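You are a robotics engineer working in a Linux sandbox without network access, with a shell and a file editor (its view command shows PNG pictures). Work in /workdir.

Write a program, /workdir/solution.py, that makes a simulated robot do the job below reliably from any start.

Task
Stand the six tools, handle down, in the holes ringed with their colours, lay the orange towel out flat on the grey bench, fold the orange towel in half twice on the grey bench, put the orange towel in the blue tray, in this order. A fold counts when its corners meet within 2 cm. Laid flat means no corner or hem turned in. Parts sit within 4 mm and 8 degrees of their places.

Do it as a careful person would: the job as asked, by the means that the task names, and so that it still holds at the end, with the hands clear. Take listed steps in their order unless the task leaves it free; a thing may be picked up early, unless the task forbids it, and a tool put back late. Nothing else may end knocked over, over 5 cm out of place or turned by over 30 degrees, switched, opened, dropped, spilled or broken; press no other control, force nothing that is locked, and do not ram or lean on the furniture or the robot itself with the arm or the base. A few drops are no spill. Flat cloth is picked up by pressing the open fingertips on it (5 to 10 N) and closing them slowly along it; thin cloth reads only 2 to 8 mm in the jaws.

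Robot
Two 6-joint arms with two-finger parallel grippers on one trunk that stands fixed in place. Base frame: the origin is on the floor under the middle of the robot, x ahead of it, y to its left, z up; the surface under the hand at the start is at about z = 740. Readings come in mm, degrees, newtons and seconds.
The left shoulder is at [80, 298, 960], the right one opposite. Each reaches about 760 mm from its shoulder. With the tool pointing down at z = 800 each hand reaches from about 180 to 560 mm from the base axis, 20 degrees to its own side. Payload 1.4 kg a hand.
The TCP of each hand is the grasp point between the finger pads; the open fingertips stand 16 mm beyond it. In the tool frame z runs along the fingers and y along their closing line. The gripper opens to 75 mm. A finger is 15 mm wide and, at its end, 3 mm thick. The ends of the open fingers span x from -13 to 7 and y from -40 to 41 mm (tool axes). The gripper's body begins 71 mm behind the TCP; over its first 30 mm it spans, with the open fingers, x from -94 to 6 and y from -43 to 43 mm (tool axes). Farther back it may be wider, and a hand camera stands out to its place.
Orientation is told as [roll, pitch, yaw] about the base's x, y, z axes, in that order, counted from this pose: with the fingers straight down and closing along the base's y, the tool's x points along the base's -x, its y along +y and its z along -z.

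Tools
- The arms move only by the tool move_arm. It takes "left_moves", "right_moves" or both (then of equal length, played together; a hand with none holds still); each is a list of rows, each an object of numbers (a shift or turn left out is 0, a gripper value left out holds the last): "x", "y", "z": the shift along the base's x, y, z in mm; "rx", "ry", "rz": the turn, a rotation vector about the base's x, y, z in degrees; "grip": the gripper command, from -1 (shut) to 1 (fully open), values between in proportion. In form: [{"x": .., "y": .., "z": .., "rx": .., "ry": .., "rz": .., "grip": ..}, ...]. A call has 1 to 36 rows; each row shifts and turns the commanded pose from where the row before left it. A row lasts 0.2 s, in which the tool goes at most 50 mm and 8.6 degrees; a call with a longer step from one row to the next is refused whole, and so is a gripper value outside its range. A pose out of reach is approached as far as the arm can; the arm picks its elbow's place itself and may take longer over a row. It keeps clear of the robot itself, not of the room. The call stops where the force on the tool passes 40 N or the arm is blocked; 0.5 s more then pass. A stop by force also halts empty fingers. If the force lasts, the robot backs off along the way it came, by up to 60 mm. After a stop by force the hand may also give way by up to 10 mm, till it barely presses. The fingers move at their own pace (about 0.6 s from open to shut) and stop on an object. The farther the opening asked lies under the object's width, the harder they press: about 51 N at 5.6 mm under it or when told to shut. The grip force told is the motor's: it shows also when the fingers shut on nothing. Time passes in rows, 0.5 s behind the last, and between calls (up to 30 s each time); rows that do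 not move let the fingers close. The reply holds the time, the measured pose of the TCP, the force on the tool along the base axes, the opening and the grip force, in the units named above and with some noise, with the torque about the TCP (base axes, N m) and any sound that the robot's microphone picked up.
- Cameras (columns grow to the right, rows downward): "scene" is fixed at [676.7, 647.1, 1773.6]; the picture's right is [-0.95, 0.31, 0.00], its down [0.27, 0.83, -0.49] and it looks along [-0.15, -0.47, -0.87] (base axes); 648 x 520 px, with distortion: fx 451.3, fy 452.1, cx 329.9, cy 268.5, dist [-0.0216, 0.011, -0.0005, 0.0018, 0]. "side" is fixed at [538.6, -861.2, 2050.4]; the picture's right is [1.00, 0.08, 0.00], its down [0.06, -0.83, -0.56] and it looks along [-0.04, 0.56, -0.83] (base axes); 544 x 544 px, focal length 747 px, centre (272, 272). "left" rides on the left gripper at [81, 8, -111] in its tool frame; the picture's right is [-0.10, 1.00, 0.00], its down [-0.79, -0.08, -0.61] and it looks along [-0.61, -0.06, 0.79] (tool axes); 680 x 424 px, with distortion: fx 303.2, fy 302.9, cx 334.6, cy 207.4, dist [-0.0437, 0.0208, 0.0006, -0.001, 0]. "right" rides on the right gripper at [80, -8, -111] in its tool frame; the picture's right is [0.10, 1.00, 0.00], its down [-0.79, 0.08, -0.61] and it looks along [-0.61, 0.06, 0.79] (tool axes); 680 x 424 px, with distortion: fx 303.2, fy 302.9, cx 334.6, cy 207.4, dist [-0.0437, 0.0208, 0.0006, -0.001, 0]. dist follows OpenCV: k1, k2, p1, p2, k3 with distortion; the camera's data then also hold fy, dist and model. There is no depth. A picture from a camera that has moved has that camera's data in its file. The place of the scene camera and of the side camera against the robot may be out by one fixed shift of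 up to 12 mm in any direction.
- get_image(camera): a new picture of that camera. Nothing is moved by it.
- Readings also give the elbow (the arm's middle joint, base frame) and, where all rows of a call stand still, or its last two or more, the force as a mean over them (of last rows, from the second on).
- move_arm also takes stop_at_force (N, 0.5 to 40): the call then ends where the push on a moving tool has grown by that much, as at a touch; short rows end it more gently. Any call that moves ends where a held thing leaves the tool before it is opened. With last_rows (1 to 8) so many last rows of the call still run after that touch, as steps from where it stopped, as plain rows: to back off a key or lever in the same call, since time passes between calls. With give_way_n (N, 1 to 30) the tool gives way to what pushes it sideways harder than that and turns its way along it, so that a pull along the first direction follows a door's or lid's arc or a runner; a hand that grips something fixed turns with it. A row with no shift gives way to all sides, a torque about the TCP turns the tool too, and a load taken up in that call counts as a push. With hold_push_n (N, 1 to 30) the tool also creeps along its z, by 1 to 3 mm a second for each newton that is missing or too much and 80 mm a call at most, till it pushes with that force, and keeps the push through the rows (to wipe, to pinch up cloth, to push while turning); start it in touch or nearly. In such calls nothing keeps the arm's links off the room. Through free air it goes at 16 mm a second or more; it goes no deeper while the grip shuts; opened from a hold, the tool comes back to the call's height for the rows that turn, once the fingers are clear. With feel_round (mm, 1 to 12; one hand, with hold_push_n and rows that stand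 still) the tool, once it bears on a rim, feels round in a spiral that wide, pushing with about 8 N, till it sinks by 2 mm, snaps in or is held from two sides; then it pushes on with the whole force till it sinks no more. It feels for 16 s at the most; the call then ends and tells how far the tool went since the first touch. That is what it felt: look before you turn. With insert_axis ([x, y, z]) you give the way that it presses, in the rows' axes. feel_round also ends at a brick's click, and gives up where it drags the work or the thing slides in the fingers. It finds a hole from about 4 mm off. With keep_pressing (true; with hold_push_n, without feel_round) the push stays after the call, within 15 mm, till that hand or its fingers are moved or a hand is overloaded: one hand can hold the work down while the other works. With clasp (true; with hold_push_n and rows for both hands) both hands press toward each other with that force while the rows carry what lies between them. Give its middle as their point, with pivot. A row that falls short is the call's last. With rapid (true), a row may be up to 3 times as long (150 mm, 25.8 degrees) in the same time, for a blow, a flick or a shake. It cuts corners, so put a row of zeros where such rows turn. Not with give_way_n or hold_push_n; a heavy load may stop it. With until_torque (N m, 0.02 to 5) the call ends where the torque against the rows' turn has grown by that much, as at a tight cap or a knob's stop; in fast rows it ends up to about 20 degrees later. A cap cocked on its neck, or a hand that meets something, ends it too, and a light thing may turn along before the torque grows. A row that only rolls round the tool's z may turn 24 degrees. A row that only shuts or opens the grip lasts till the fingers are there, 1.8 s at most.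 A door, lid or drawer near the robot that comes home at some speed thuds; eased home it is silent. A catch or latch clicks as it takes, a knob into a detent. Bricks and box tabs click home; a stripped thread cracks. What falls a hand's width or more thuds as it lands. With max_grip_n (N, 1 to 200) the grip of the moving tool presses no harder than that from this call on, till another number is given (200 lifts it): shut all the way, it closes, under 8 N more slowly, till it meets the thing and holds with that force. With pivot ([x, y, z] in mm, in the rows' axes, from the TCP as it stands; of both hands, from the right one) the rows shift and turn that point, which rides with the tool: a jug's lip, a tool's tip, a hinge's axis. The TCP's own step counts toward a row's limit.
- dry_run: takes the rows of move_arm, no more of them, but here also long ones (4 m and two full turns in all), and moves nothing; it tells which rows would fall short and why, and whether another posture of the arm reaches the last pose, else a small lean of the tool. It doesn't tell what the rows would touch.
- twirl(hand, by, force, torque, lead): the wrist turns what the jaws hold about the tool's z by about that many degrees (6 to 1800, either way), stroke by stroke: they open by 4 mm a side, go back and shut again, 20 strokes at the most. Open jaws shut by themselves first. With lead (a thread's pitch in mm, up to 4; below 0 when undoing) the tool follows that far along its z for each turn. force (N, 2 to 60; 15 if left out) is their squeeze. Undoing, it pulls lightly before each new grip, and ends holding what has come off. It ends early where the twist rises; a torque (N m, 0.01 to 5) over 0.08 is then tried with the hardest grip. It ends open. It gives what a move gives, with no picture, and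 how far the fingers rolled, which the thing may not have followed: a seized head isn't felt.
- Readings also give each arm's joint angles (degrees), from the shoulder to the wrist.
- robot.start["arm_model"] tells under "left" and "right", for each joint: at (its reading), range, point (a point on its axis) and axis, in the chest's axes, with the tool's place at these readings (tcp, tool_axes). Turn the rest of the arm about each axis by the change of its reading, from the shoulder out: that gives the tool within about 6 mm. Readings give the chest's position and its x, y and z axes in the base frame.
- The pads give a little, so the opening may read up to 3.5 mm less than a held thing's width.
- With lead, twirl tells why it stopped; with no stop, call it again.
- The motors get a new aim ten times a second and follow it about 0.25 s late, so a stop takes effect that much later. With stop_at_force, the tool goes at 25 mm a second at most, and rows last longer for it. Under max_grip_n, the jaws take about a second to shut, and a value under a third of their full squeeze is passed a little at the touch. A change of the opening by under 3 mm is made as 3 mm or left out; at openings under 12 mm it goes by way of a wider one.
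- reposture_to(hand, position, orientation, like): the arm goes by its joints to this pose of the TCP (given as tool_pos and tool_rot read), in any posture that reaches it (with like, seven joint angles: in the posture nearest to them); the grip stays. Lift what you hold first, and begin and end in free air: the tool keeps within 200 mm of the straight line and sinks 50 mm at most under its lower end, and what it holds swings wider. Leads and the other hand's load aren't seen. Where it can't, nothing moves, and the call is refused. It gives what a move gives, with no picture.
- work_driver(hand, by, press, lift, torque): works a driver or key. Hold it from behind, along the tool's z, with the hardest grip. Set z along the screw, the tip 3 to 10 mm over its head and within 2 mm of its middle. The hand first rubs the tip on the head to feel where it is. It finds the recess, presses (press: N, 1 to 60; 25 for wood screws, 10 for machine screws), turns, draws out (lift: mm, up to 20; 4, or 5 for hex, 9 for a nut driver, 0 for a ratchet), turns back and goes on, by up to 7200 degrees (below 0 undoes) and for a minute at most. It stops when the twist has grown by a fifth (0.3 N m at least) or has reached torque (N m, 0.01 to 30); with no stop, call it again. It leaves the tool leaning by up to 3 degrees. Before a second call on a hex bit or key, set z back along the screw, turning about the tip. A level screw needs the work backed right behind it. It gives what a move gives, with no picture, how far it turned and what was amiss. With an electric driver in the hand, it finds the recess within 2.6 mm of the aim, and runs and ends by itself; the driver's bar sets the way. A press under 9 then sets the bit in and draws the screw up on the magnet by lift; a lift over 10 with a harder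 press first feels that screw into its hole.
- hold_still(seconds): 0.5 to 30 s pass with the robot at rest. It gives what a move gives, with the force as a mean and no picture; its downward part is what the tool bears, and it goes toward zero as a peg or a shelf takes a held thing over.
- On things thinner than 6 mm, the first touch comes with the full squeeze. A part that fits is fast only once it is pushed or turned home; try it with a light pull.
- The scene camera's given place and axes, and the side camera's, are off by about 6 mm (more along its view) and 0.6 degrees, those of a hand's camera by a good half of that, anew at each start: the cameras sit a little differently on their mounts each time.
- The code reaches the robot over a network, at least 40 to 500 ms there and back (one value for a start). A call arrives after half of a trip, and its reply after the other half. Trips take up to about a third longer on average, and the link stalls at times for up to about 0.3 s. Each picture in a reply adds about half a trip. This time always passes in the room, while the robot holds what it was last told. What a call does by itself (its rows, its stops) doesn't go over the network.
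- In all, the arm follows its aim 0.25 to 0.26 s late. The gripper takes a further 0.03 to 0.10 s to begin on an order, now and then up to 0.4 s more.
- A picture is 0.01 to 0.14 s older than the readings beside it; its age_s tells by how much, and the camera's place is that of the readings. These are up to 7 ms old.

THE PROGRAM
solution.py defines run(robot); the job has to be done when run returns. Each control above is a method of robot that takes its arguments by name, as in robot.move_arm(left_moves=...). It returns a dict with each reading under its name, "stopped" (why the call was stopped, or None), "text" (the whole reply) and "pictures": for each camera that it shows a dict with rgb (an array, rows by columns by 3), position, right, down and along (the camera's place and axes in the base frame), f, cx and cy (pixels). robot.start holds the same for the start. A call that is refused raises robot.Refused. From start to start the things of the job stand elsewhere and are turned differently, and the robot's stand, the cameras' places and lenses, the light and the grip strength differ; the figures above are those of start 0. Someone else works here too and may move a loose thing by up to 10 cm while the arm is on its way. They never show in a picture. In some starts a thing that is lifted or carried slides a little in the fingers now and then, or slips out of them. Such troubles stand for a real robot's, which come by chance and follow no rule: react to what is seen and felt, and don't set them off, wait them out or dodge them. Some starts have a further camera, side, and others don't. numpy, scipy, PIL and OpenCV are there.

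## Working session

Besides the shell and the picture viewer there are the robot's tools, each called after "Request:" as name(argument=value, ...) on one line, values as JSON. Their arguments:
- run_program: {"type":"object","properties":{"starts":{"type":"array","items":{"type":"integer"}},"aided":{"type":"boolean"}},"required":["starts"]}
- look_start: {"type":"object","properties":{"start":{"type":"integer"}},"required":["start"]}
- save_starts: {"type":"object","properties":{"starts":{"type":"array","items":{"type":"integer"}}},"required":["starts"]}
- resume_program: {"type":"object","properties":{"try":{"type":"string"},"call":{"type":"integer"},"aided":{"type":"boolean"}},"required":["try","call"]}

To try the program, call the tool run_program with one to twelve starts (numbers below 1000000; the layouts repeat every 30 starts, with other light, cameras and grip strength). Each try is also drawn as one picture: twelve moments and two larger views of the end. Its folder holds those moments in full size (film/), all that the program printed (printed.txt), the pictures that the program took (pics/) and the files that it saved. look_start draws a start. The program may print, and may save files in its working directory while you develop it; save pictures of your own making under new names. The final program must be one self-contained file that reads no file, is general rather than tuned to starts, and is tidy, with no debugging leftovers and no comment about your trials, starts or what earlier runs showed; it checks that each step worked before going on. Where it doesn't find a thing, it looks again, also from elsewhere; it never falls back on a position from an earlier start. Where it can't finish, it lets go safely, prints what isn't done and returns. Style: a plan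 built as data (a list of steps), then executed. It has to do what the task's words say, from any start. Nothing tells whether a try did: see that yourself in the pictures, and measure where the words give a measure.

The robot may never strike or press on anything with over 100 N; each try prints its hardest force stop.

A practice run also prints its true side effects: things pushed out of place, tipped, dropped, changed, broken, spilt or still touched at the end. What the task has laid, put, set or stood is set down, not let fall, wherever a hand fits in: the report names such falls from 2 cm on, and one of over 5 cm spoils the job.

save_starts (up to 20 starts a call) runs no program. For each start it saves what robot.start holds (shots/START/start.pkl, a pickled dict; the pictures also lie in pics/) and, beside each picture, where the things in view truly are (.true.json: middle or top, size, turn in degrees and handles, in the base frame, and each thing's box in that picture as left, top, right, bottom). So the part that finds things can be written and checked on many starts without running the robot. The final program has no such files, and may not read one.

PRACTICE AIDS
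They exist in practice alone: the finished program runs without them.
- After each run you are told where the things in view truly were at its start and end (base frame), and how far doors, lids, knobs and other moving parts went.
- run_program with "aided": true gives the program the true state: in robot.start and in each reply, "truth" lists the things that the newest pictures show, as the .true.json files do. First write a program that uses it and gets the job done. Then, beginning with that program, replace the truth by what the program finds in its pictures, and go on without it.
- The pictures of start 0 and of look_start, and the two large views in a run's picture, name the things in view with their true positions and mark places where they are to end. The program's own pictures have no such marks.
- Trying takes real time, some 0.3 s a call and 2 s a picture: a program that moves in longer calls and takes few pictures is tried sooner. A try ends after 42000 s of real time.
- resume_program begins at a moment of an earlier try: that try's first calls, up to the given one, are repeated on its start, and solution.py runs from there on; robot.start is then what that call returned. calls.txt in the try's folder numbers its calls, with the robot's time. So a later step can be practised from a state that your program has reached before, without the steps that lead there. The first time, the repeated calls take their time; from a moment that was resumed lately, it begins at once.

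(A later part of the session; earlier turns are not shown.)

Request:
run_program(starts=[121,123,128,131,132,133,136,138,124,125,130,134], aided=true)

```text
start 121: the program ran to its end; ended at 524 s after 249 calls; force stops 0; side effects: none; picture: runs/083_start121/film.png
truly, at the start (base frame, mm): tool stand middle [625.0, 211.0, 772.0], turned -99.0 degrees; red mop brush middle [343.0, 256.0, 770.0], turned -9.0 degrees; blue ball stylus middle [386.0, 251.0, 770.0], turned -9.0 degrees; yellow sponge stick middle [428.0, 244.0, 770.0], turned -9.0 degrees; green rubber shaper middle [471.0, 241.0, 770.0], turned -9.0 degrees; purple liner brush middle [513.0, 231.0, 770.0], turned -9.0 degrees; black hole punch middle [556.0, 224.0, 770.0], turned -9.0 degrees; orange towel middle [509.0, -27.0, 762.0], its own corners [[435.0, 19.0, 743.0], [503.0, -89.0, 745.0], [628.0, -125.0, 747.0], [494.0, 34.0, 764.0]], 30% lying open; grey bench top [530.0, -35.0, 740.0], turned -90.0 degrees; blue tray top [501.0, -352.0, 744.0], turned -89.0 degrees; tool board middle [491.0, 231.0, 754.0], turned -99.0 degrees; blue tray middle [501.0, -352.0, 755.0], turned -89.0 degrees
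truly, at the end (base frame, mm): tool stand middle [625.0, 211.0, 772.0], turned -99.0 degrees; red mop brush middle [343.0, 256.0, 770.0], turned -9.0 degrees; blue ball stylus middle [386.0, 251.0, 770.0], turned -9.0 degrees; yellow sponge stick middle [621.0, 155.0, 837.0], turned 6.0 degrees; green rubber shaper middle [632.0, 261.0, 833.0], turned 4.0 degrees; purple liner brush middle [627.0, 227.0, 837.0], turned 5.0 degrees; black hole punch middle [556.0, 224.0, 770.0], turned -9.0 degrees; orange towel middle [509.0, -27.0, 762.0], its own corners [[435.0, 19.0, 743.0], [503.0, -89.0, 745.0], [628.0, -125.0, 747.0], [494.0, 34.0, 764.0]], 30% lying open; grey bench top [530.0, -35.0, 740.0], turned -90.0 degrees; blue tray top [501.0, -352.0, 744.0], turned -89.0 degrees; blue tray middle [501.0, -352.0, 755.0], turned -89.0 degrees; tool board middle [491.0, 231.0, 754.0], turned -99.0 degrees
Could not stand the black tool in its hole: it is nowhere to be seen.
Not done: stand the black tool in its hole; stand the blue tool in its hole; stand the red tool in its hole; lay the towel flat; fold the towel in half; turn the towel lengthwise; fold the towel in half again; put the towel in the tray; put the tray back; see that all tools stand.

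start 123: the program ran to its end; ended at 1113 s after 598 calls; force stops 0; side effects: none; picture: runs/083_start123/film.png
truly, at the start (base frame, mm): tool stand middle [526.0, 233.0, 772.0], turned -98.0 degrees; red mop brush middle [244.0, 274.0, 770.0], turned -8.0 degrees; blue ball stylus middle [287.0, 270.0, 770.0], turned -8.0 degrees; yellow sponge stick middle [329.0, 263.0, 770.0], turned -8.0 degrees; green rubber shaper middle [372.0, 261.0, 770.0], turned -8.0 degrees; purple liner brush middle [414.0, 251.0, 770.0], turned -8.0 degrees; black hole punch middle [457.0, 245.0, 770.0], turned -8.0 degrees; orange towel middle [459.0, -77.0, 762.0], its own corners [[385.0, -31.0, 743.0], [453.0, -139.0, 745.0], [578.0, -175.0, 747.0], [444.0, -16.0, 764.0]], 30% lying open; grey bench top [480.0, -85.0, 740.0], turned -90.0 degrees; blue tray top [564.0, -375.0, 744.0], turned -92.0 degrees; tool board middle [392.0, 251.0, 754.0], turned -98.0 degrees
truly, at the end (base frame, mm): tool stand middle [527.0, 233.0, 772.0], turned -98.0 degrees; red mop brush middle [524.0, 217.0, 838.0], turned -18.0 degrees; blue ball stylus middle [538.0, 317.0, 836.0], turned 4.0 degrees; yellow sponge stick middle [523.0, 183.0, 837.0], turned 8.0 degrees; green rubber shaper middle [534.0, 284.0, 833.0], turned 7.0 degrees; purple liner brush middle [529.0, 250.0, 837.0], turned 6.0 degrees; black hole punch middle [515.0, 150.0, 837.0], turned 7.0 degrees; orange towel middle [585.0, -377.0, 759.0], its own corners [[500.0, -449.0, 747.0], [495.0, -452.0, 773.0], [504.0, -465.0, 763.0], [507.0, -458.0, 755.0]], 26% lying open; grey bench top [480.0, -85.0, 740.0], turned -90.0 degrees; blue tray top [573.0, -388.0, 744.0], turned -90.0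 degrees; tool board middle [392.0, 252.0, 754.0], turned -98.0 degrees; blue tray middle [573.0, -388.0, 755.0], turned -90.0 degrees
All done.

start 128: the program ran to its end; ended at 1054 s after 550 calls; force stops 0; side effects: towel tray was pushed out of place; picture: runs/083_start128/film.png
truly, at the start (base frame, mm): tool stand middle [562.0, 202.0, 772.0], turned -110.0 degrees; red mop brush middle [295.0, 302.0, 770.0], turned -20.0 degrees; blue ball stylus middle [336.0, 289.0, 770.0], turned -20.0 degrees; yellow sponge stick middle [376.0, 273.0, 770.0], turned -20.0 degrees; green rubber shaper middle [418.0, 262.0, 770.0], turned -20.0 degrees; purple liner brush middle [457.0, 244.0, 770.0], turned -20.0 degrees; black hole punch middle [497.0, 228.0, 770.0], turned -20.0 degrees; orange towel middle [508.0, -28.0, 762.0], its own corners [[435.0, 20.0, 743.0], [503.0, -89.0, 745.0], [628.0, -124.0, 747.0], [490.0, 29.0, 764.0]], 29% lying open; grey bench top [530.0, -35.0, 740.0], turned -90.0 degrees; blue tray top [479.0, -308.0, 744.0], turned -94.0 degrees; tool board middle [435.0, 248.0, 754.0], turned -110.0 degrees; blue tray middle [479.0, -308.0, 755.0], turned -94.0 degrees
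truly, at the end (base frame, mm): tool stand middle [561.0, 202.0, 772.0], turned -110.0 degrees; red mop brush middle [555.0, 186.0, 838.0], turned -5.0 degrees; blue ball stylus middle [591.0, 282.0, 836.0], turned -3.0 degrees; yellow sponge stick middle [547.0, 151.0, 837.0], turned -5.0 degrees; green rubber shaper middle [578.0, 250.0, 833.0], turned -5.0 degrees; purple liner brush middle [566.0, 218.0, 837.0], turned -6.0 degrees; black hole punch middle [535.0, 119.0, 838.0], turned -2.0 degrees; orange towel middle [486.0, -153.0, 748.0], its own corners [[602.0, -10.0, 753.0], [622.0, -293.0, 773.0], [297.0, -289.0, 743.0], [324.0, 3.0, 751.0]], 73% lying open; grey bench top [530.0, -35.0, 740.0], turned -90.0 degrees; blue tray top [637.0, -414.0, 744.0], turned -91.0 degrees; tool board middle [434.0, 249.0, 754.0], turned -110.0 degrees
Taking the towel up again: the right hand cannot get at the towel.
Could not lay the towel flat: it does not come to lie flat.
Not done: lay the towel flat; fold the towel in half; turn the towel lengthwise; fold the towel in half again; put the towel in the tray; put the tray back; see that all tools stand.

start 131: the program ran to its end; ended at 398 s after 213 calls; force stops 0; side effects: none; picture: runs/083_start131/film.png
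truly, at the start (base frame, mm): tool stand middle [588.0, 245.0, 772.0], turned -97.0 degrees; red mop brush middle [306.0, 283.0, 770.0], turned -7.0 degrees; blue ball stylus middle [348.0, 280.0, 770.0], turned -7.0 degrees; yellow sponge stick middle [391.0, 273.0, 770.0], turned -7.0 degrees; green rubber shaper middle [434.0, 271.0, 770.0], turned -7.0 degrees; purple liner brush middle [476.0, 262.0, 770.0], turned -7.0 degrees; black hole punch middle [519.0, 256.0, 770.0], turned -7.0 degrees; orange towel middle [506.0, 22.0, 763.0], its own corners [[436.0, 70.0, 743.0], [503.0, -39.0, 745.0], [629.0, -74.0, 747.0], [479.0, 71.0, 773.0]], 28% lying open; grey bench top [530.0, 15.0, 740.0], turned -90.0 degrees; blue tray top [579.0, -314.0, 744.0], turned -85.0 degrees; tool board middle [454.0, 262.0, 754.0], turned -97.0 degrees
truly, at the end (base frame, mm): tool stand middle [588.0, 245.0, 772.0], turned -97.0 degrees; red mop brush middle [306.0, 283.0, 770.0], turned -7.0 degrees; blue ball stylus middle [348.0, 280.0, 770.0], turned -7.0 degrees; yellow sponge stick middle [585.0, 193.0, 837.0], turned 8.0 degrees; green rubber shaper middle [594.0, 295.0, 833.0], turned 8.0 degrees; purple liner brush middle [590.0, 261.0, 837.0], turned 7.0 degrees; black hole punch middle [519.0, 256.0, 770.0], turned -7.0 degrees; orange towel middle [506.0, 22.0, 763.0], its own corners [[436.0, 70.0, 743.0], [503.0, -39.0, 745.0], [629.0, -74.0, 747.0], [479.0, 71.0, 773.0]], 28% lying open; grey bench top [530.0, 15.0, 740.0], turned -90.0 degrees; blue tray top [579.0, -314.0, 744.0], turned -85.0 degrees; tool board middle [454.0, 262.0, 754.0], turned -97.0 degrees; blue tray middle [579.0, -314.0, 755.0], turned -85.0 degrees
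Could not stand the black tool in its hole: it is nowhere to be seen.
Not done: stand the black tool in its hole; stand the blue tool in its hole; stand the red tool in its hole; lay the towel flat; fold the towel in half; turn the towel lengthwise; fold the towel in half again; put the towel in the tray; put the tray back; see that all tools stand.

start 132: the program ran to its end; ended at 384 s after 202 calls; force stops 0; side effects: none; picture: runs/083_start132/film.png
truly, at the start (base frame, mm): tool stand middle [531.0, 258.0, 772.0], turned -89.0 degrees; red mop brush middle [246.0, 257.0, 770.0], turned 1.0 degrees; blue ball stylus middle [289.0, 259.0, 770.0], turned 1.0 degrees; yellow sponge stick middle [332.0, 259.0, 770.0], turned 1.0 degrees; green rubber shaper middle [375.0, 263.0, 770.0], turned 1.0 degrees; purple liner brush middle [418.0, 260.0, 770.0], turned 1.0 degrees; black hole punch middle [461.0, 260.0, 770.0], turned 1.0 degrees; orange towel middle [457.0, 21.0, 763.0], its own corners [[386.0, 70.0, 743.0], [453.0, -39.0, 745.0], [578.0, -74.0, 747.0], [430.0, 72.0, 772.0]], 28% lying open; grey bench top [480.0, 15.0, 740.0], turned -90.0 degrees; blue tray top [420.0, -250.0, 744.0], turned -85.0 degrees; tool board middle [395.0, 256.0, 754.0], turned -89.0 degrees; blue tray middle [420.0, -250.0, 755.0], turned -85.0 degrees
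truly, at the end (base frame, mm): tool stand middle [532.0, 258.0, 772.0], turned -89.0 degrees; red mop brush middle [246.0, 257.0, 770.0], turned 1.0 degrees; blue ball stylus middle [289.0, 259.0, 770.0], turned 1.0 degrees; yellow sponge stick middle [532.0, 208.0, 837.0], turned 16.0 degrees; green rubber shaper middle [531.0, 309.0, 833.0], turned 16.0 degrees; purple liner brush middle [532.0, 275.0, 837.0], turned 17.0 degrees; black hole punch middle [461.0, 260.0, 770.0], turned 1.0 degrees; orange towel middle [457.0, 21.0, 763.0], its own corners [[386.0, 70.0, 743.0], [453.0, -39.0, 745.0], [578.0, -74.0, 747.0], [430.0, 72.0, 772.0]], 28% lying open; grey bench top [480.0, 15.0, 740.0], turned -90.0 degrees; blue tray top [420.0, -250.0, 744.0], turned -85.0 degrees; tool board middle [396.0, 256.0, 754.0], turned -89.0 degrees; blue tray middle [420.0, -250.0, 755.0], turned -85.0 degrees
Could not stand the black tool in its hole: the hand cannot get at it.
Not done: stand the black tool in its hole; stand the blue tool in its hole; stand the red tool in its hole; lay the towel flat; fold the towel in half; turn the towel lengthwise; fold the towel in half again; put the towel in the tray; put the tray back; see that all tools stand.

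start 133: the program ran to its end; ended at 577 s after 281 calls; force stops 0; side effects: none; picture: runs/083_start133/film.png
truly, at the start (base frame, mm): tool stand middle [560.0, 276.0, 772.0], turned -103.0 degrees; red mop brush middle [283.0, 344.0, 770.0], turned -13.0 degrees; blue ball stylus middle [325.0, 336.0, 770.0], turned -13.0 degrees; yellow sponge stick middle [367.0, 325.0, 770.0], turned -13.0 degrees; green rubber shaper middle [409.0, 318.0, 770.0], turned -13.0 degrees; purple liner brush middle [450.0, 305.0, 770.0], turned -13.0 degrees; black hole punch middle [492.0, 295.0, 770.0], turned -13.0 degrees; orange towel middle [459.0, 23.0, 762.0], its own corners [[385.0, 69.0, 743.0], [453.0, -39.0, 745.0], [578.0, -75.0, 747.0], [444.0, 84.0, 764.0]], 30% lying open; grey bench top [480.0, 15.0, 740.0], turned -90.0 degrees; blue tray top [449.0, -284.0, 744.0], turned -95.0 degrees; blue tray middle [449.0, -284.0, 755.0], turned -95.0 degrees; tool board middle [428.0, 307.0, 754.0], turned -103.0 degrees
truly, at the end (base frame, mm): tool stand middle [561.0, 272.0, 772.0], turned -104.0 degrees; red mop brush middle [283.0, 344.0, 770.0], turned -13.0 degrees; blue ball stylus middle [325.0, 336.0, 770.0], turned -13.0 degrees; yellow sponge stick middle [553.0, 217.0, 837.0], turned 2.0 degrees; green rubber shaper middle [577.0, 321.0, 834.0], turned 1.0 degrees; purple liner brush middle [566.0, 289.0, 837.0], turned 1.0 degrees; black hole punch middle [492.0, 295.0, 770.0], turned -13.0 degrees; orange towel middle [459.0, 23.0, 762.0], its own corners [[385.0, 69.0, 743.0], [453.0, -39.0, 745.0], [578.0, -75.0, 747.0], [444.0, 84.0, 764.0]], 30% lying open; grey bench top [480.0, 15.0, 740.0], turned -90.0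 degrees; blue tray top [449.0, -284.0, 744.0], turned -95.0 degrees; tool board middle [428.0, 307.0, 754.0], turned -103.0 degrees; blue tray middle [449.0, -284.0, 755.0], turned -95.0 degrees
Could not stand the black tool in its hole: the hand cannot get at it.
Not done: stand the black tool in its hole; stand the blue tool in its hole; stand the red tool in its hole; lay the towel flat; fold the towel in half; turn the towel lengthwise; fold the towel in half again; put the towel in the tray; put the tray back; see that all tools stand.

start 136: the program ran to its end; ended at 455 s after 219 calls; force stops 0; side effects: none; picture: runs/083_start136/film.png
truly, at the start (base frame, mm): tool stand middle [635.0, 263.0, 772.0], turned -92.0 degrees; red mop brush middle [349.0, 273.0, 770.0], turned -2.0 degrees; blue ball stylus middle [392.0, 274.0, 770.0], turned -2.0 degrees; yellow sponge stick middle [435.0, 272.0, 770.0], turned -2.0 degrees; green rubber shaper middle [478.0, 274.0, 770.0], turned -2.0 degrees; purple liner brush middle [521.0, 269.0, 770.0], turned -2.0 degrees; black hole punch middle [564.0, 268.0, 770.0], turned -2.0 degrees; orange towel middle [558.0, 22.0, 762.0], its own corners [[485.0, 70.0, 743.0], [553.0, -39.0, 745.0], [678.0, -74.0, 747.0], [540.0, 80.0, 763.0]], 29% lying open; grey bench top [580.0, 15.0, 740.0], turned -90.0 degrees; blue tray top [421.0, -303.0, 744.0], turned -88.0 degrees; tool board middle [499.0, 267.0, 754.0], turned -92.0 degrees; blue tray middle [421.0, -303.0, 755.0], turned -88.0 degrees
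truly, at the end (base frame, mm): tool stand middle [634.0, 263.0, 772.0], turned -92.0 degrees; red mop brush middle [348.0, 273.0, 770.0], turned -2.0 degrees; blue ball stylus middle [391.0, 274.0, 770.0], turned -2.0 degrees; yellow sponge stick middle [629.0, 209.0, 837.0], turned 8.0 degrees; green rubber shaper middle [635.0, 314.0, 833.0], turned 13.0 degrees; purple liner brush middle [634.0, 281.0, 837.0], turned 13.0 degrees; black hole punch middle [563.0, 268.0, 770.0], turned -2.0 degrees; orange towel middle [558.0, 22.0, 762.0], its own corners [[485.0, 70.0, 743.0], [553.0, -39.0, 745.0], [678.0, -74.0, 747.0], [540.0, 80.0, 764.0]], 29% lying open; grey bench top [580.0, 15.0, 740.0], turned -90.0 degrees; blue tray top [421.0, -303.0, 744.0], turned -88.0 degrees; blue tray middle [421.0, -303.0, 755.0], turned -88.0 degrees; tool board middle [498.0, 267.0, 754.0], turned -92.0 degrees
Could not stand the black tool in its hole: it is nowhere to be seen.
Not done: stand the black tool in its hole; stand the blue tool in its hole; stand the red tool in its hole; lay the towel flat; fold the towel in half; turn the towel lengthwise; fold the towel in half again; put the towel in the tray; put the tray back; see that all tools stand.

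start 138: the program ran to its end; ended at 1159 s after 672 calls; force stops 0; side effects: towel tray was pushed out of place; picture: runs/083_start138/film.png
truly, at the start (base frame, mm): tool stand middle [572.0, 222.0, 772.0], turned -97.0 degrees; red mop brush middle [288.0, 257.0, 770.0], turned -7.0 degrees; blue ball stylus middle [331.0, 254.0, 770.0], turned -7.0 degrees; yellow sponge stick middle [374.0, 248.0, 770.0], turned -7.0 degrees; green rubber shaper middle [417.0, 247.0, 770.0], turned -7.0 degrees; purple liner brush middle [459.0, 238.0, 770.0], turned -7.0 degrees; black hole punch middle [502.0, 233.0, 770.0], turned -7.0 degrees; orange towel middle [509.0, -27.0, 762.0], its own corners [[435.0, 19.0, 743.0], [503.0, -89.0, 745.0], [628.0, -125.0, 747.0], [494.0, 34.0, 764.0]], 30% lying open; grey bench top [530.0, -35.0, 740.0], turned -90.0 degrees; blue tray top [564.0, -353.0, 744.0], turned -82.0 degrees; tool board middle [437.0, 238.0, 754.0], turned -97.0 degrees
truly, at the end (base frame, mm): tool stand middle [572.0, 222.0, 772.0], turned -96.0 degrees; red mop brush middle [570.0, 205.0, 838.0], turned 7.0 degrees; blue ball stylus middle [582.0, 306.0, 836.0], turned 8.0 degrees; yellow sponge stick middle [567.0, 171.0, 837.0], turned 9.0 degrees; green rubber shaper middle [577.0, 273.0, 833.0], turned 8.0 degrees; purple liner brush middle [573.0, 239.0, 837.0], turned 9.0 degrees; black hole punch middle [562.0, 138.0, 837.0], turned 8.0 degrees; orange towel middle [556.0, -376.0, 761.0], its own corners [[461.0, -467.0, 747.0], [463.0, -478.0, 763.0], [460.0, -464.0, 782.0], [596.0, -284.0, 743.0]], 32% lying open; grey bench top [530.0, -35.0, 740.0], turned -90.0 degrees; blue tray top [562.0, -407.0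, 744.0], turned -92.0 degrees; tool board middle [436.0, 238.0, 754.0], turned -97.0 degrees; blue tray middle [562.0, -407.0, 755.0], turned -92.0 degrees
Taking the towel up again: the towel is not in the left hand.
Not done: put the towel in the tray; put the tray back; see that all tools stand.

start 124: the program ran to its end; ended at 454 s after 230 calls; force stops 0; side effects: none; picture: runs/083_start124/film.png
truly, at the start (base frame, mm): tool stand middle [616.0, 345.0, 772.0], turned -87.0 degrees; red mop brush middle [330.0, 334.0, 770.0], turned 3.0 degrees; blue ball stylus middle [373.0, 338.0, 770.0], turned 3.0 degrees; yellow sponge stick middle [416.0, 339.0, 770.0], turned 3.0 degrees; green rubber shaper middle [459.0, 345.0, 770.0], turned 3.0 degrees; purple liner brush middle [502.0, 343.0, 770.0], turned 3.0 degrees; black hole punch middle [545.0, 344.0, 770.0], turned 3.0 degrees; orange towel middle [509.0, 23.0, 762.0], its own corners [[435.0, 69.0, 743.0], [503.0, -39.0, 745.0], [628.0, -75.0, 747.0], [494.0, 84.0, 764.0]], 30% lying open; grey bench top [530.0, 15.0, 740.0], turned -90.0 degrees; blue tray top [431.0, -328.0, 744.0], turned -86.0 degrees; tool board middle [480.0, 339.0, 754.0], turned -87.0 degrees; blue tray middle [431.0, -328.0, 755.0], turned -86.0 degrees
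truly, at the end (base frame, mm): tool stand middle [616.0, 345.0, 772.0], turned -87.0 degrees; red mop brush middle [330.0, 334.0, 770.0], turned 3.0 degrees; blue ball stylus middle [373.0, 338.0, 770.0], turned 3.0 degrees; yellow sponge stick middle [622.0, 295.0, 837.0], turned 18.0 degrees; green rubber shaper middle [614.0, 396.0, 833.0], turned -8.0 degrees; purple liner brush middle [615.0, 362.0, 837.0], turned 18.0 degrees; black hole punch middle [545.0, 344.0, 770.0], turned 3.0 degrees; orange towel middle [509.0, 23.0, 762.0], its own corners [[435.0, 69.0, 743.0], [503.0, -39.0, 745.0], [628.0, -75.0, 747.0], [494.0, 84.0, 764.0]], 30% lying open; grey bench top [530.0, 15.0, 740.0], turned -90.0 degrees; blue tray top [431.0, -328.0, 744.0], turned -86.0 degrees; blue tray middle [431.0, -328.0, 755.0], turned -86.0 degrees; tool board middle [480.0, 339.0, 754.0], turned -87.0 degrees
Could not stand the black tool in its hole: it is nowhere to be seen.
Not done: stand the black tool in its hole; stand the blue tool in its hole; stand the red tool in its hole; lay the towel flat; fold the towel in half; turn the towel lengthwise; fold the towel in half again; put the towel in the tray; put the tray back; see that all tools stand.

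start 125: the program ran to its end; ended at 1124 s after 607 calls; force stops 0; side effects: towel tray was pushed out of place; picture: runs/083_start125/film.png
truly, at the start (base frame, mm): tool stand middle [501.0, 239.0, 772.0], turned -93.0 degrees; red mop brush middle [216.0, 254.0, 770.0], turned -3.0 degrees; blue ball stylus middle [259.0, 254.0, 770.0], turned -3.0 degrees; yellow sponge stick middle [302.0, 251.0, 770.0], turned -3.0 degrees; green rubber shaper middle [345.0, 253.0, 770.0], turned -3.0 degrees; purple liner brush middle [388.0, 247.0, 770.0], turned -3.0 degrees; black hole punch middle [431.0, 245.0, 770.0], turned -3.0 degrees; orange towel middle [457.0, 22.0, 763.0], its own corners [[386.0, 70.0, 743.0], [453.0, -39.0, 745.0], [579.0, -75.0, 747.0], [462.0, 134.0, 806.0]], 28% lying open; grey bench top [480.0, 15.0, 740.0], turned -90.0 degrees; blue tray top [373.0, -318.0, 744.0], turned -95.0 degrees; tool board middle [365.0, 245.0, 754.0], turned -93.0 degrees; blue tray middle [373.0, -318.0, 755.0], turned -95.0 degrees
truly, at the end (base frame, mm): tool stand middle [501.0, 239.0, 772.0], turned -93.0 degrees; red mop brush middle [499.0, 222.0, 838.0], turned 12.0 degrees; blue ball stylus middle [503.0, 323.0, 836.0], turned 12.0 degrees; yellow sponge stick middle [503.0, 189.0, 837.0], turned 12.0 degrees; green rubber shaper middle [503.0, 290.0, 833.0], turned 12.0 degrees; purple liner brush middle [500.0, 257.0, 837.0], turned 12.0 degrees; black hole punch middle [496.0, 155.0, 837.0], turned 12.0 degrees; orange towel middle [294.0, -354.0, 760.0], its own corners [[333.0, -222.0, 761.0], [195.0, -445.0, 767.0], [196.0, -456.0, 750.0], [221.0, -457.0, 747.0]], 32% lying open; grey bench top [480.0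, 15.0, 740.0], turned -90.0 degrees; blue tray top [283.0, -377.0, 744.0], turned -89.0 degrees; blue tray middle [283.0, -377.0, 755.0], turned -89.0 degrees; tool board middle [365.0, 246.0, 754.0], turned -93.0 degrees
Taking the towel up again: the right hand cannot get at the towel.
Not done: put the towel in the tray; put the tray back; see that all tools stand.

start 130: the program ran to its end; ended at 494 s after 249 calls; force stops 0; side effects: none; picture: runs/083_start130/film.png
truly, at the start (base frame, mm): tool stand middle [559.0, 347.0, 772.0], turned -87.0 degrees; red mop brush middle [273.0, 335.0, 770.0], turned 3.0 degrees; blue ball stylus middle [316.0, 339.0, 770.0], turned 3.0 degrees; yellow sponge stick middle [359.0, 340.0, 770.0], turned 3.0 degrees; green rubber shaper middle [402.0, 346.0, 770.0], turned 3.0 degrees; purple liner brush middle [445.0, 344.0, 770.0], turned 3.0 degrees; black hole punch middle [488.0, 346.0, 770.0], turned 3.0 degrees; orange towel middle [459.0, 23.0, 762.0], its own corners [[385.0, 69.0, 743.0], [453.0, -39.0, 745.0], [578.0, -75.0, 747.0], [444.0, 84.0, 764.0]], 30% lying open; grey bench top [480.0, 15.0, 740.0], turned -90.0 degrees; blue tray top [413.0, -296.0, 744.0], turned -73.0 degrees; tool board middle [423.0, 340.0, 754.0], turned -87.0 degrees; blue tray middle [413.0, -296.0, 755.0], turned -73.0 degrees
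truly, at the end (base frame, mm): tool stand middle [558.0, 347.0, 772.0], turned -87.0 degrees; red mop brush middle [273.0, 335.0, 770.0], turned 3.0 degrees; blue ball stylus middle [316.0, 339.0, 770.0], turned 3.0 degrees; yellow sponge stick middle [564.0, 297.0, 837.0], turned 17.0 degrees; green rubber shaper middle [555.0, 398.0, 833.0], turned 17.0 degrees; purple liner brush middle [558.0, 364.0, 837.0], turned 17.0 degrees; black hole punch middle [488.0, 346.0, 770.0], turned 3.0 degrees; orange towel middle [459.0, 23.0, 762.0], its own corners [[385.0, 69.0, 743.0], [453.0, -39.0, 745.0], [578.0, -75.0, 747.0], [444.0, 84.0, 764.0]], 30% lying open; grey bench top [480.0, 15.0, 740.0], turned -90.0 degrees; blue tray top [413.0, -296.0, 744.0], turned -73.0 degrees; tool board middle [423.0, 340.0, 754.0], turned -87.0 degrees; blue tray middle [413.0, -296.0, 755.0], turned -73.0 degrees
Could not stand the black tool in its hole: it is nowhere to be seen.
Not done: stand the black tool in its hole; stand the blue tool in its hole; stand the red tool in its hole; lay the towel flat; fold the towel in half; turn the towel lengthwise; fold the towel in half again; put the towel in the tray; put the tray back; see that all tools stand.

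start 134: the program ran to its end; ended at 654 s after 273 calls; force stops 0; side effects: none; picture: runs/083_start134/film.png
truly, at the start (base frame, mm): tool stand middle [541.0, 279.0, 772.0], turned -89.0 degrees; red mop brush middle [255.0, 274.0, 770.0], turned 1.0 degrees; blue ball stylus middle [298.0, 277.0, 770.0], turned 1.0 degrees; yellow sponge stick middle [341.0, 277.0, 770.0], turned 1.0 degrees; green rubber shaper middle [384.0, 282.0, 770.0], turned 1.0 degrees; purple liner brush middle [427.0, 279.0, 770.0], turned 1.0 degrees; black hole punch middle [470.0, 280.0, 770.0], turned 1.0 degrees; orange towel middle [409.0, -77.0, 762.0], its own corners [[335.0, -31.0, 743.0], [403.0, -139.0, 745.0], [528.0, -175.0, 747.0], [394.0, -16.0, 764.0]], 30% lying open; grey bench top [430.0, -85.0, 740.0], turned -90.0 degrees; blue tray top [301.0, -385.0, 744.0], turned -100.0 degrees; tool board middle [405.0, 276.0, 754.0], turned -89.0 degrees; blue tray middle [301.0, -385.0, 755.0], turned -100.0 degrees
truly, at the end (base frame, mm): tool stand middle [541.0, 279.0, 772.0], turned -89.0 degrees; red mop brush middle [255.0, 274.0, 770.0], turned 1.0 degrees; blue ball stylus middle [298.0, 277.0, 770.0], turned 1.0 degrees; yellow sponge stick middle [539.0, 226.0, 837.0], turned 16.0 degrees; green rubber shaper middle [540.0, 329.0, 833.0], turned 16.0 degrees; purple liner brush middle [540.0, 295.0, 837.0], turned 16.0 degrees; black hole punch middle [470.0, 280.0, 770.0], turned 1.0 degrees; orange towel middle [409.0, -77.0, 762.0], its own corners [[335.0, -31.0, 743.0], [403.0, -139.0, 745.0], [528.0, -175.0, 747.0], [394.0, -16.0, 764.0]], 30% lying open; grey bench top [430.0, -85.0, 740.0], turned -90.0 degrees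; blue tray top [301.0, -385.0, 744.0], turned -100.0 degrees; blue tray middle [301.0, -385.0, 755.0], turned -100.0 degrees; tool board middle [405.0, 276.0, 754.0], turned -89.0 degrees
Could not stand the black tool in its hole: it is nowhere to be seen.
Not done: stand the black tool in its hole; stand the blue tool in its hole; stand the red tool in its hole; lay the towel flat; fold the towel in half; turn the towel lengthwise; fold the towel in half again; put the towel in the tray; put the tray back; see that all tools stand.
```

```bash
cd /workdir; ls runs | tail -20; wc -l dev/src/*; python3 dev/v.py 083 121 | head -80
```

```text
075_start107
076_start107
077_start107
078_start107
079_start107
080_start107
081_start107
082_start107
083_start121
083_start123
083_start124
083_start125
083_start128
083_start130
083_start131
083_start132
083_start133
083_start134
083_start136
083_start138
   157 dev/src/10_geometry.py
   118 dev/src/20_views.py
   206 dev/src/30_board.py
   264 dev/src/40_arms.py
   287 dev/src/50_survey.py
   372 dev/src/60_tools.py
   125 dev/src/65_reach.py
   257 dev/src/68_finding.py
   160 dev/src/70_cloth.py
    99 dev/src/72_tray.py
   217 dev/src/74_flatten.py
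   260 dev/src/76_fold.py
    85 dev/src/90_plan.py
  2607 total
121: !black it has moved!
    !black it is nowhere to be seen!
    !black it is nowhere to be seen!
    !black it is nowhere to be seen!
    !black it is nowhere to be seen!
    !black it is nowhere to be seen!
    !it is nowhere to be seen!
```

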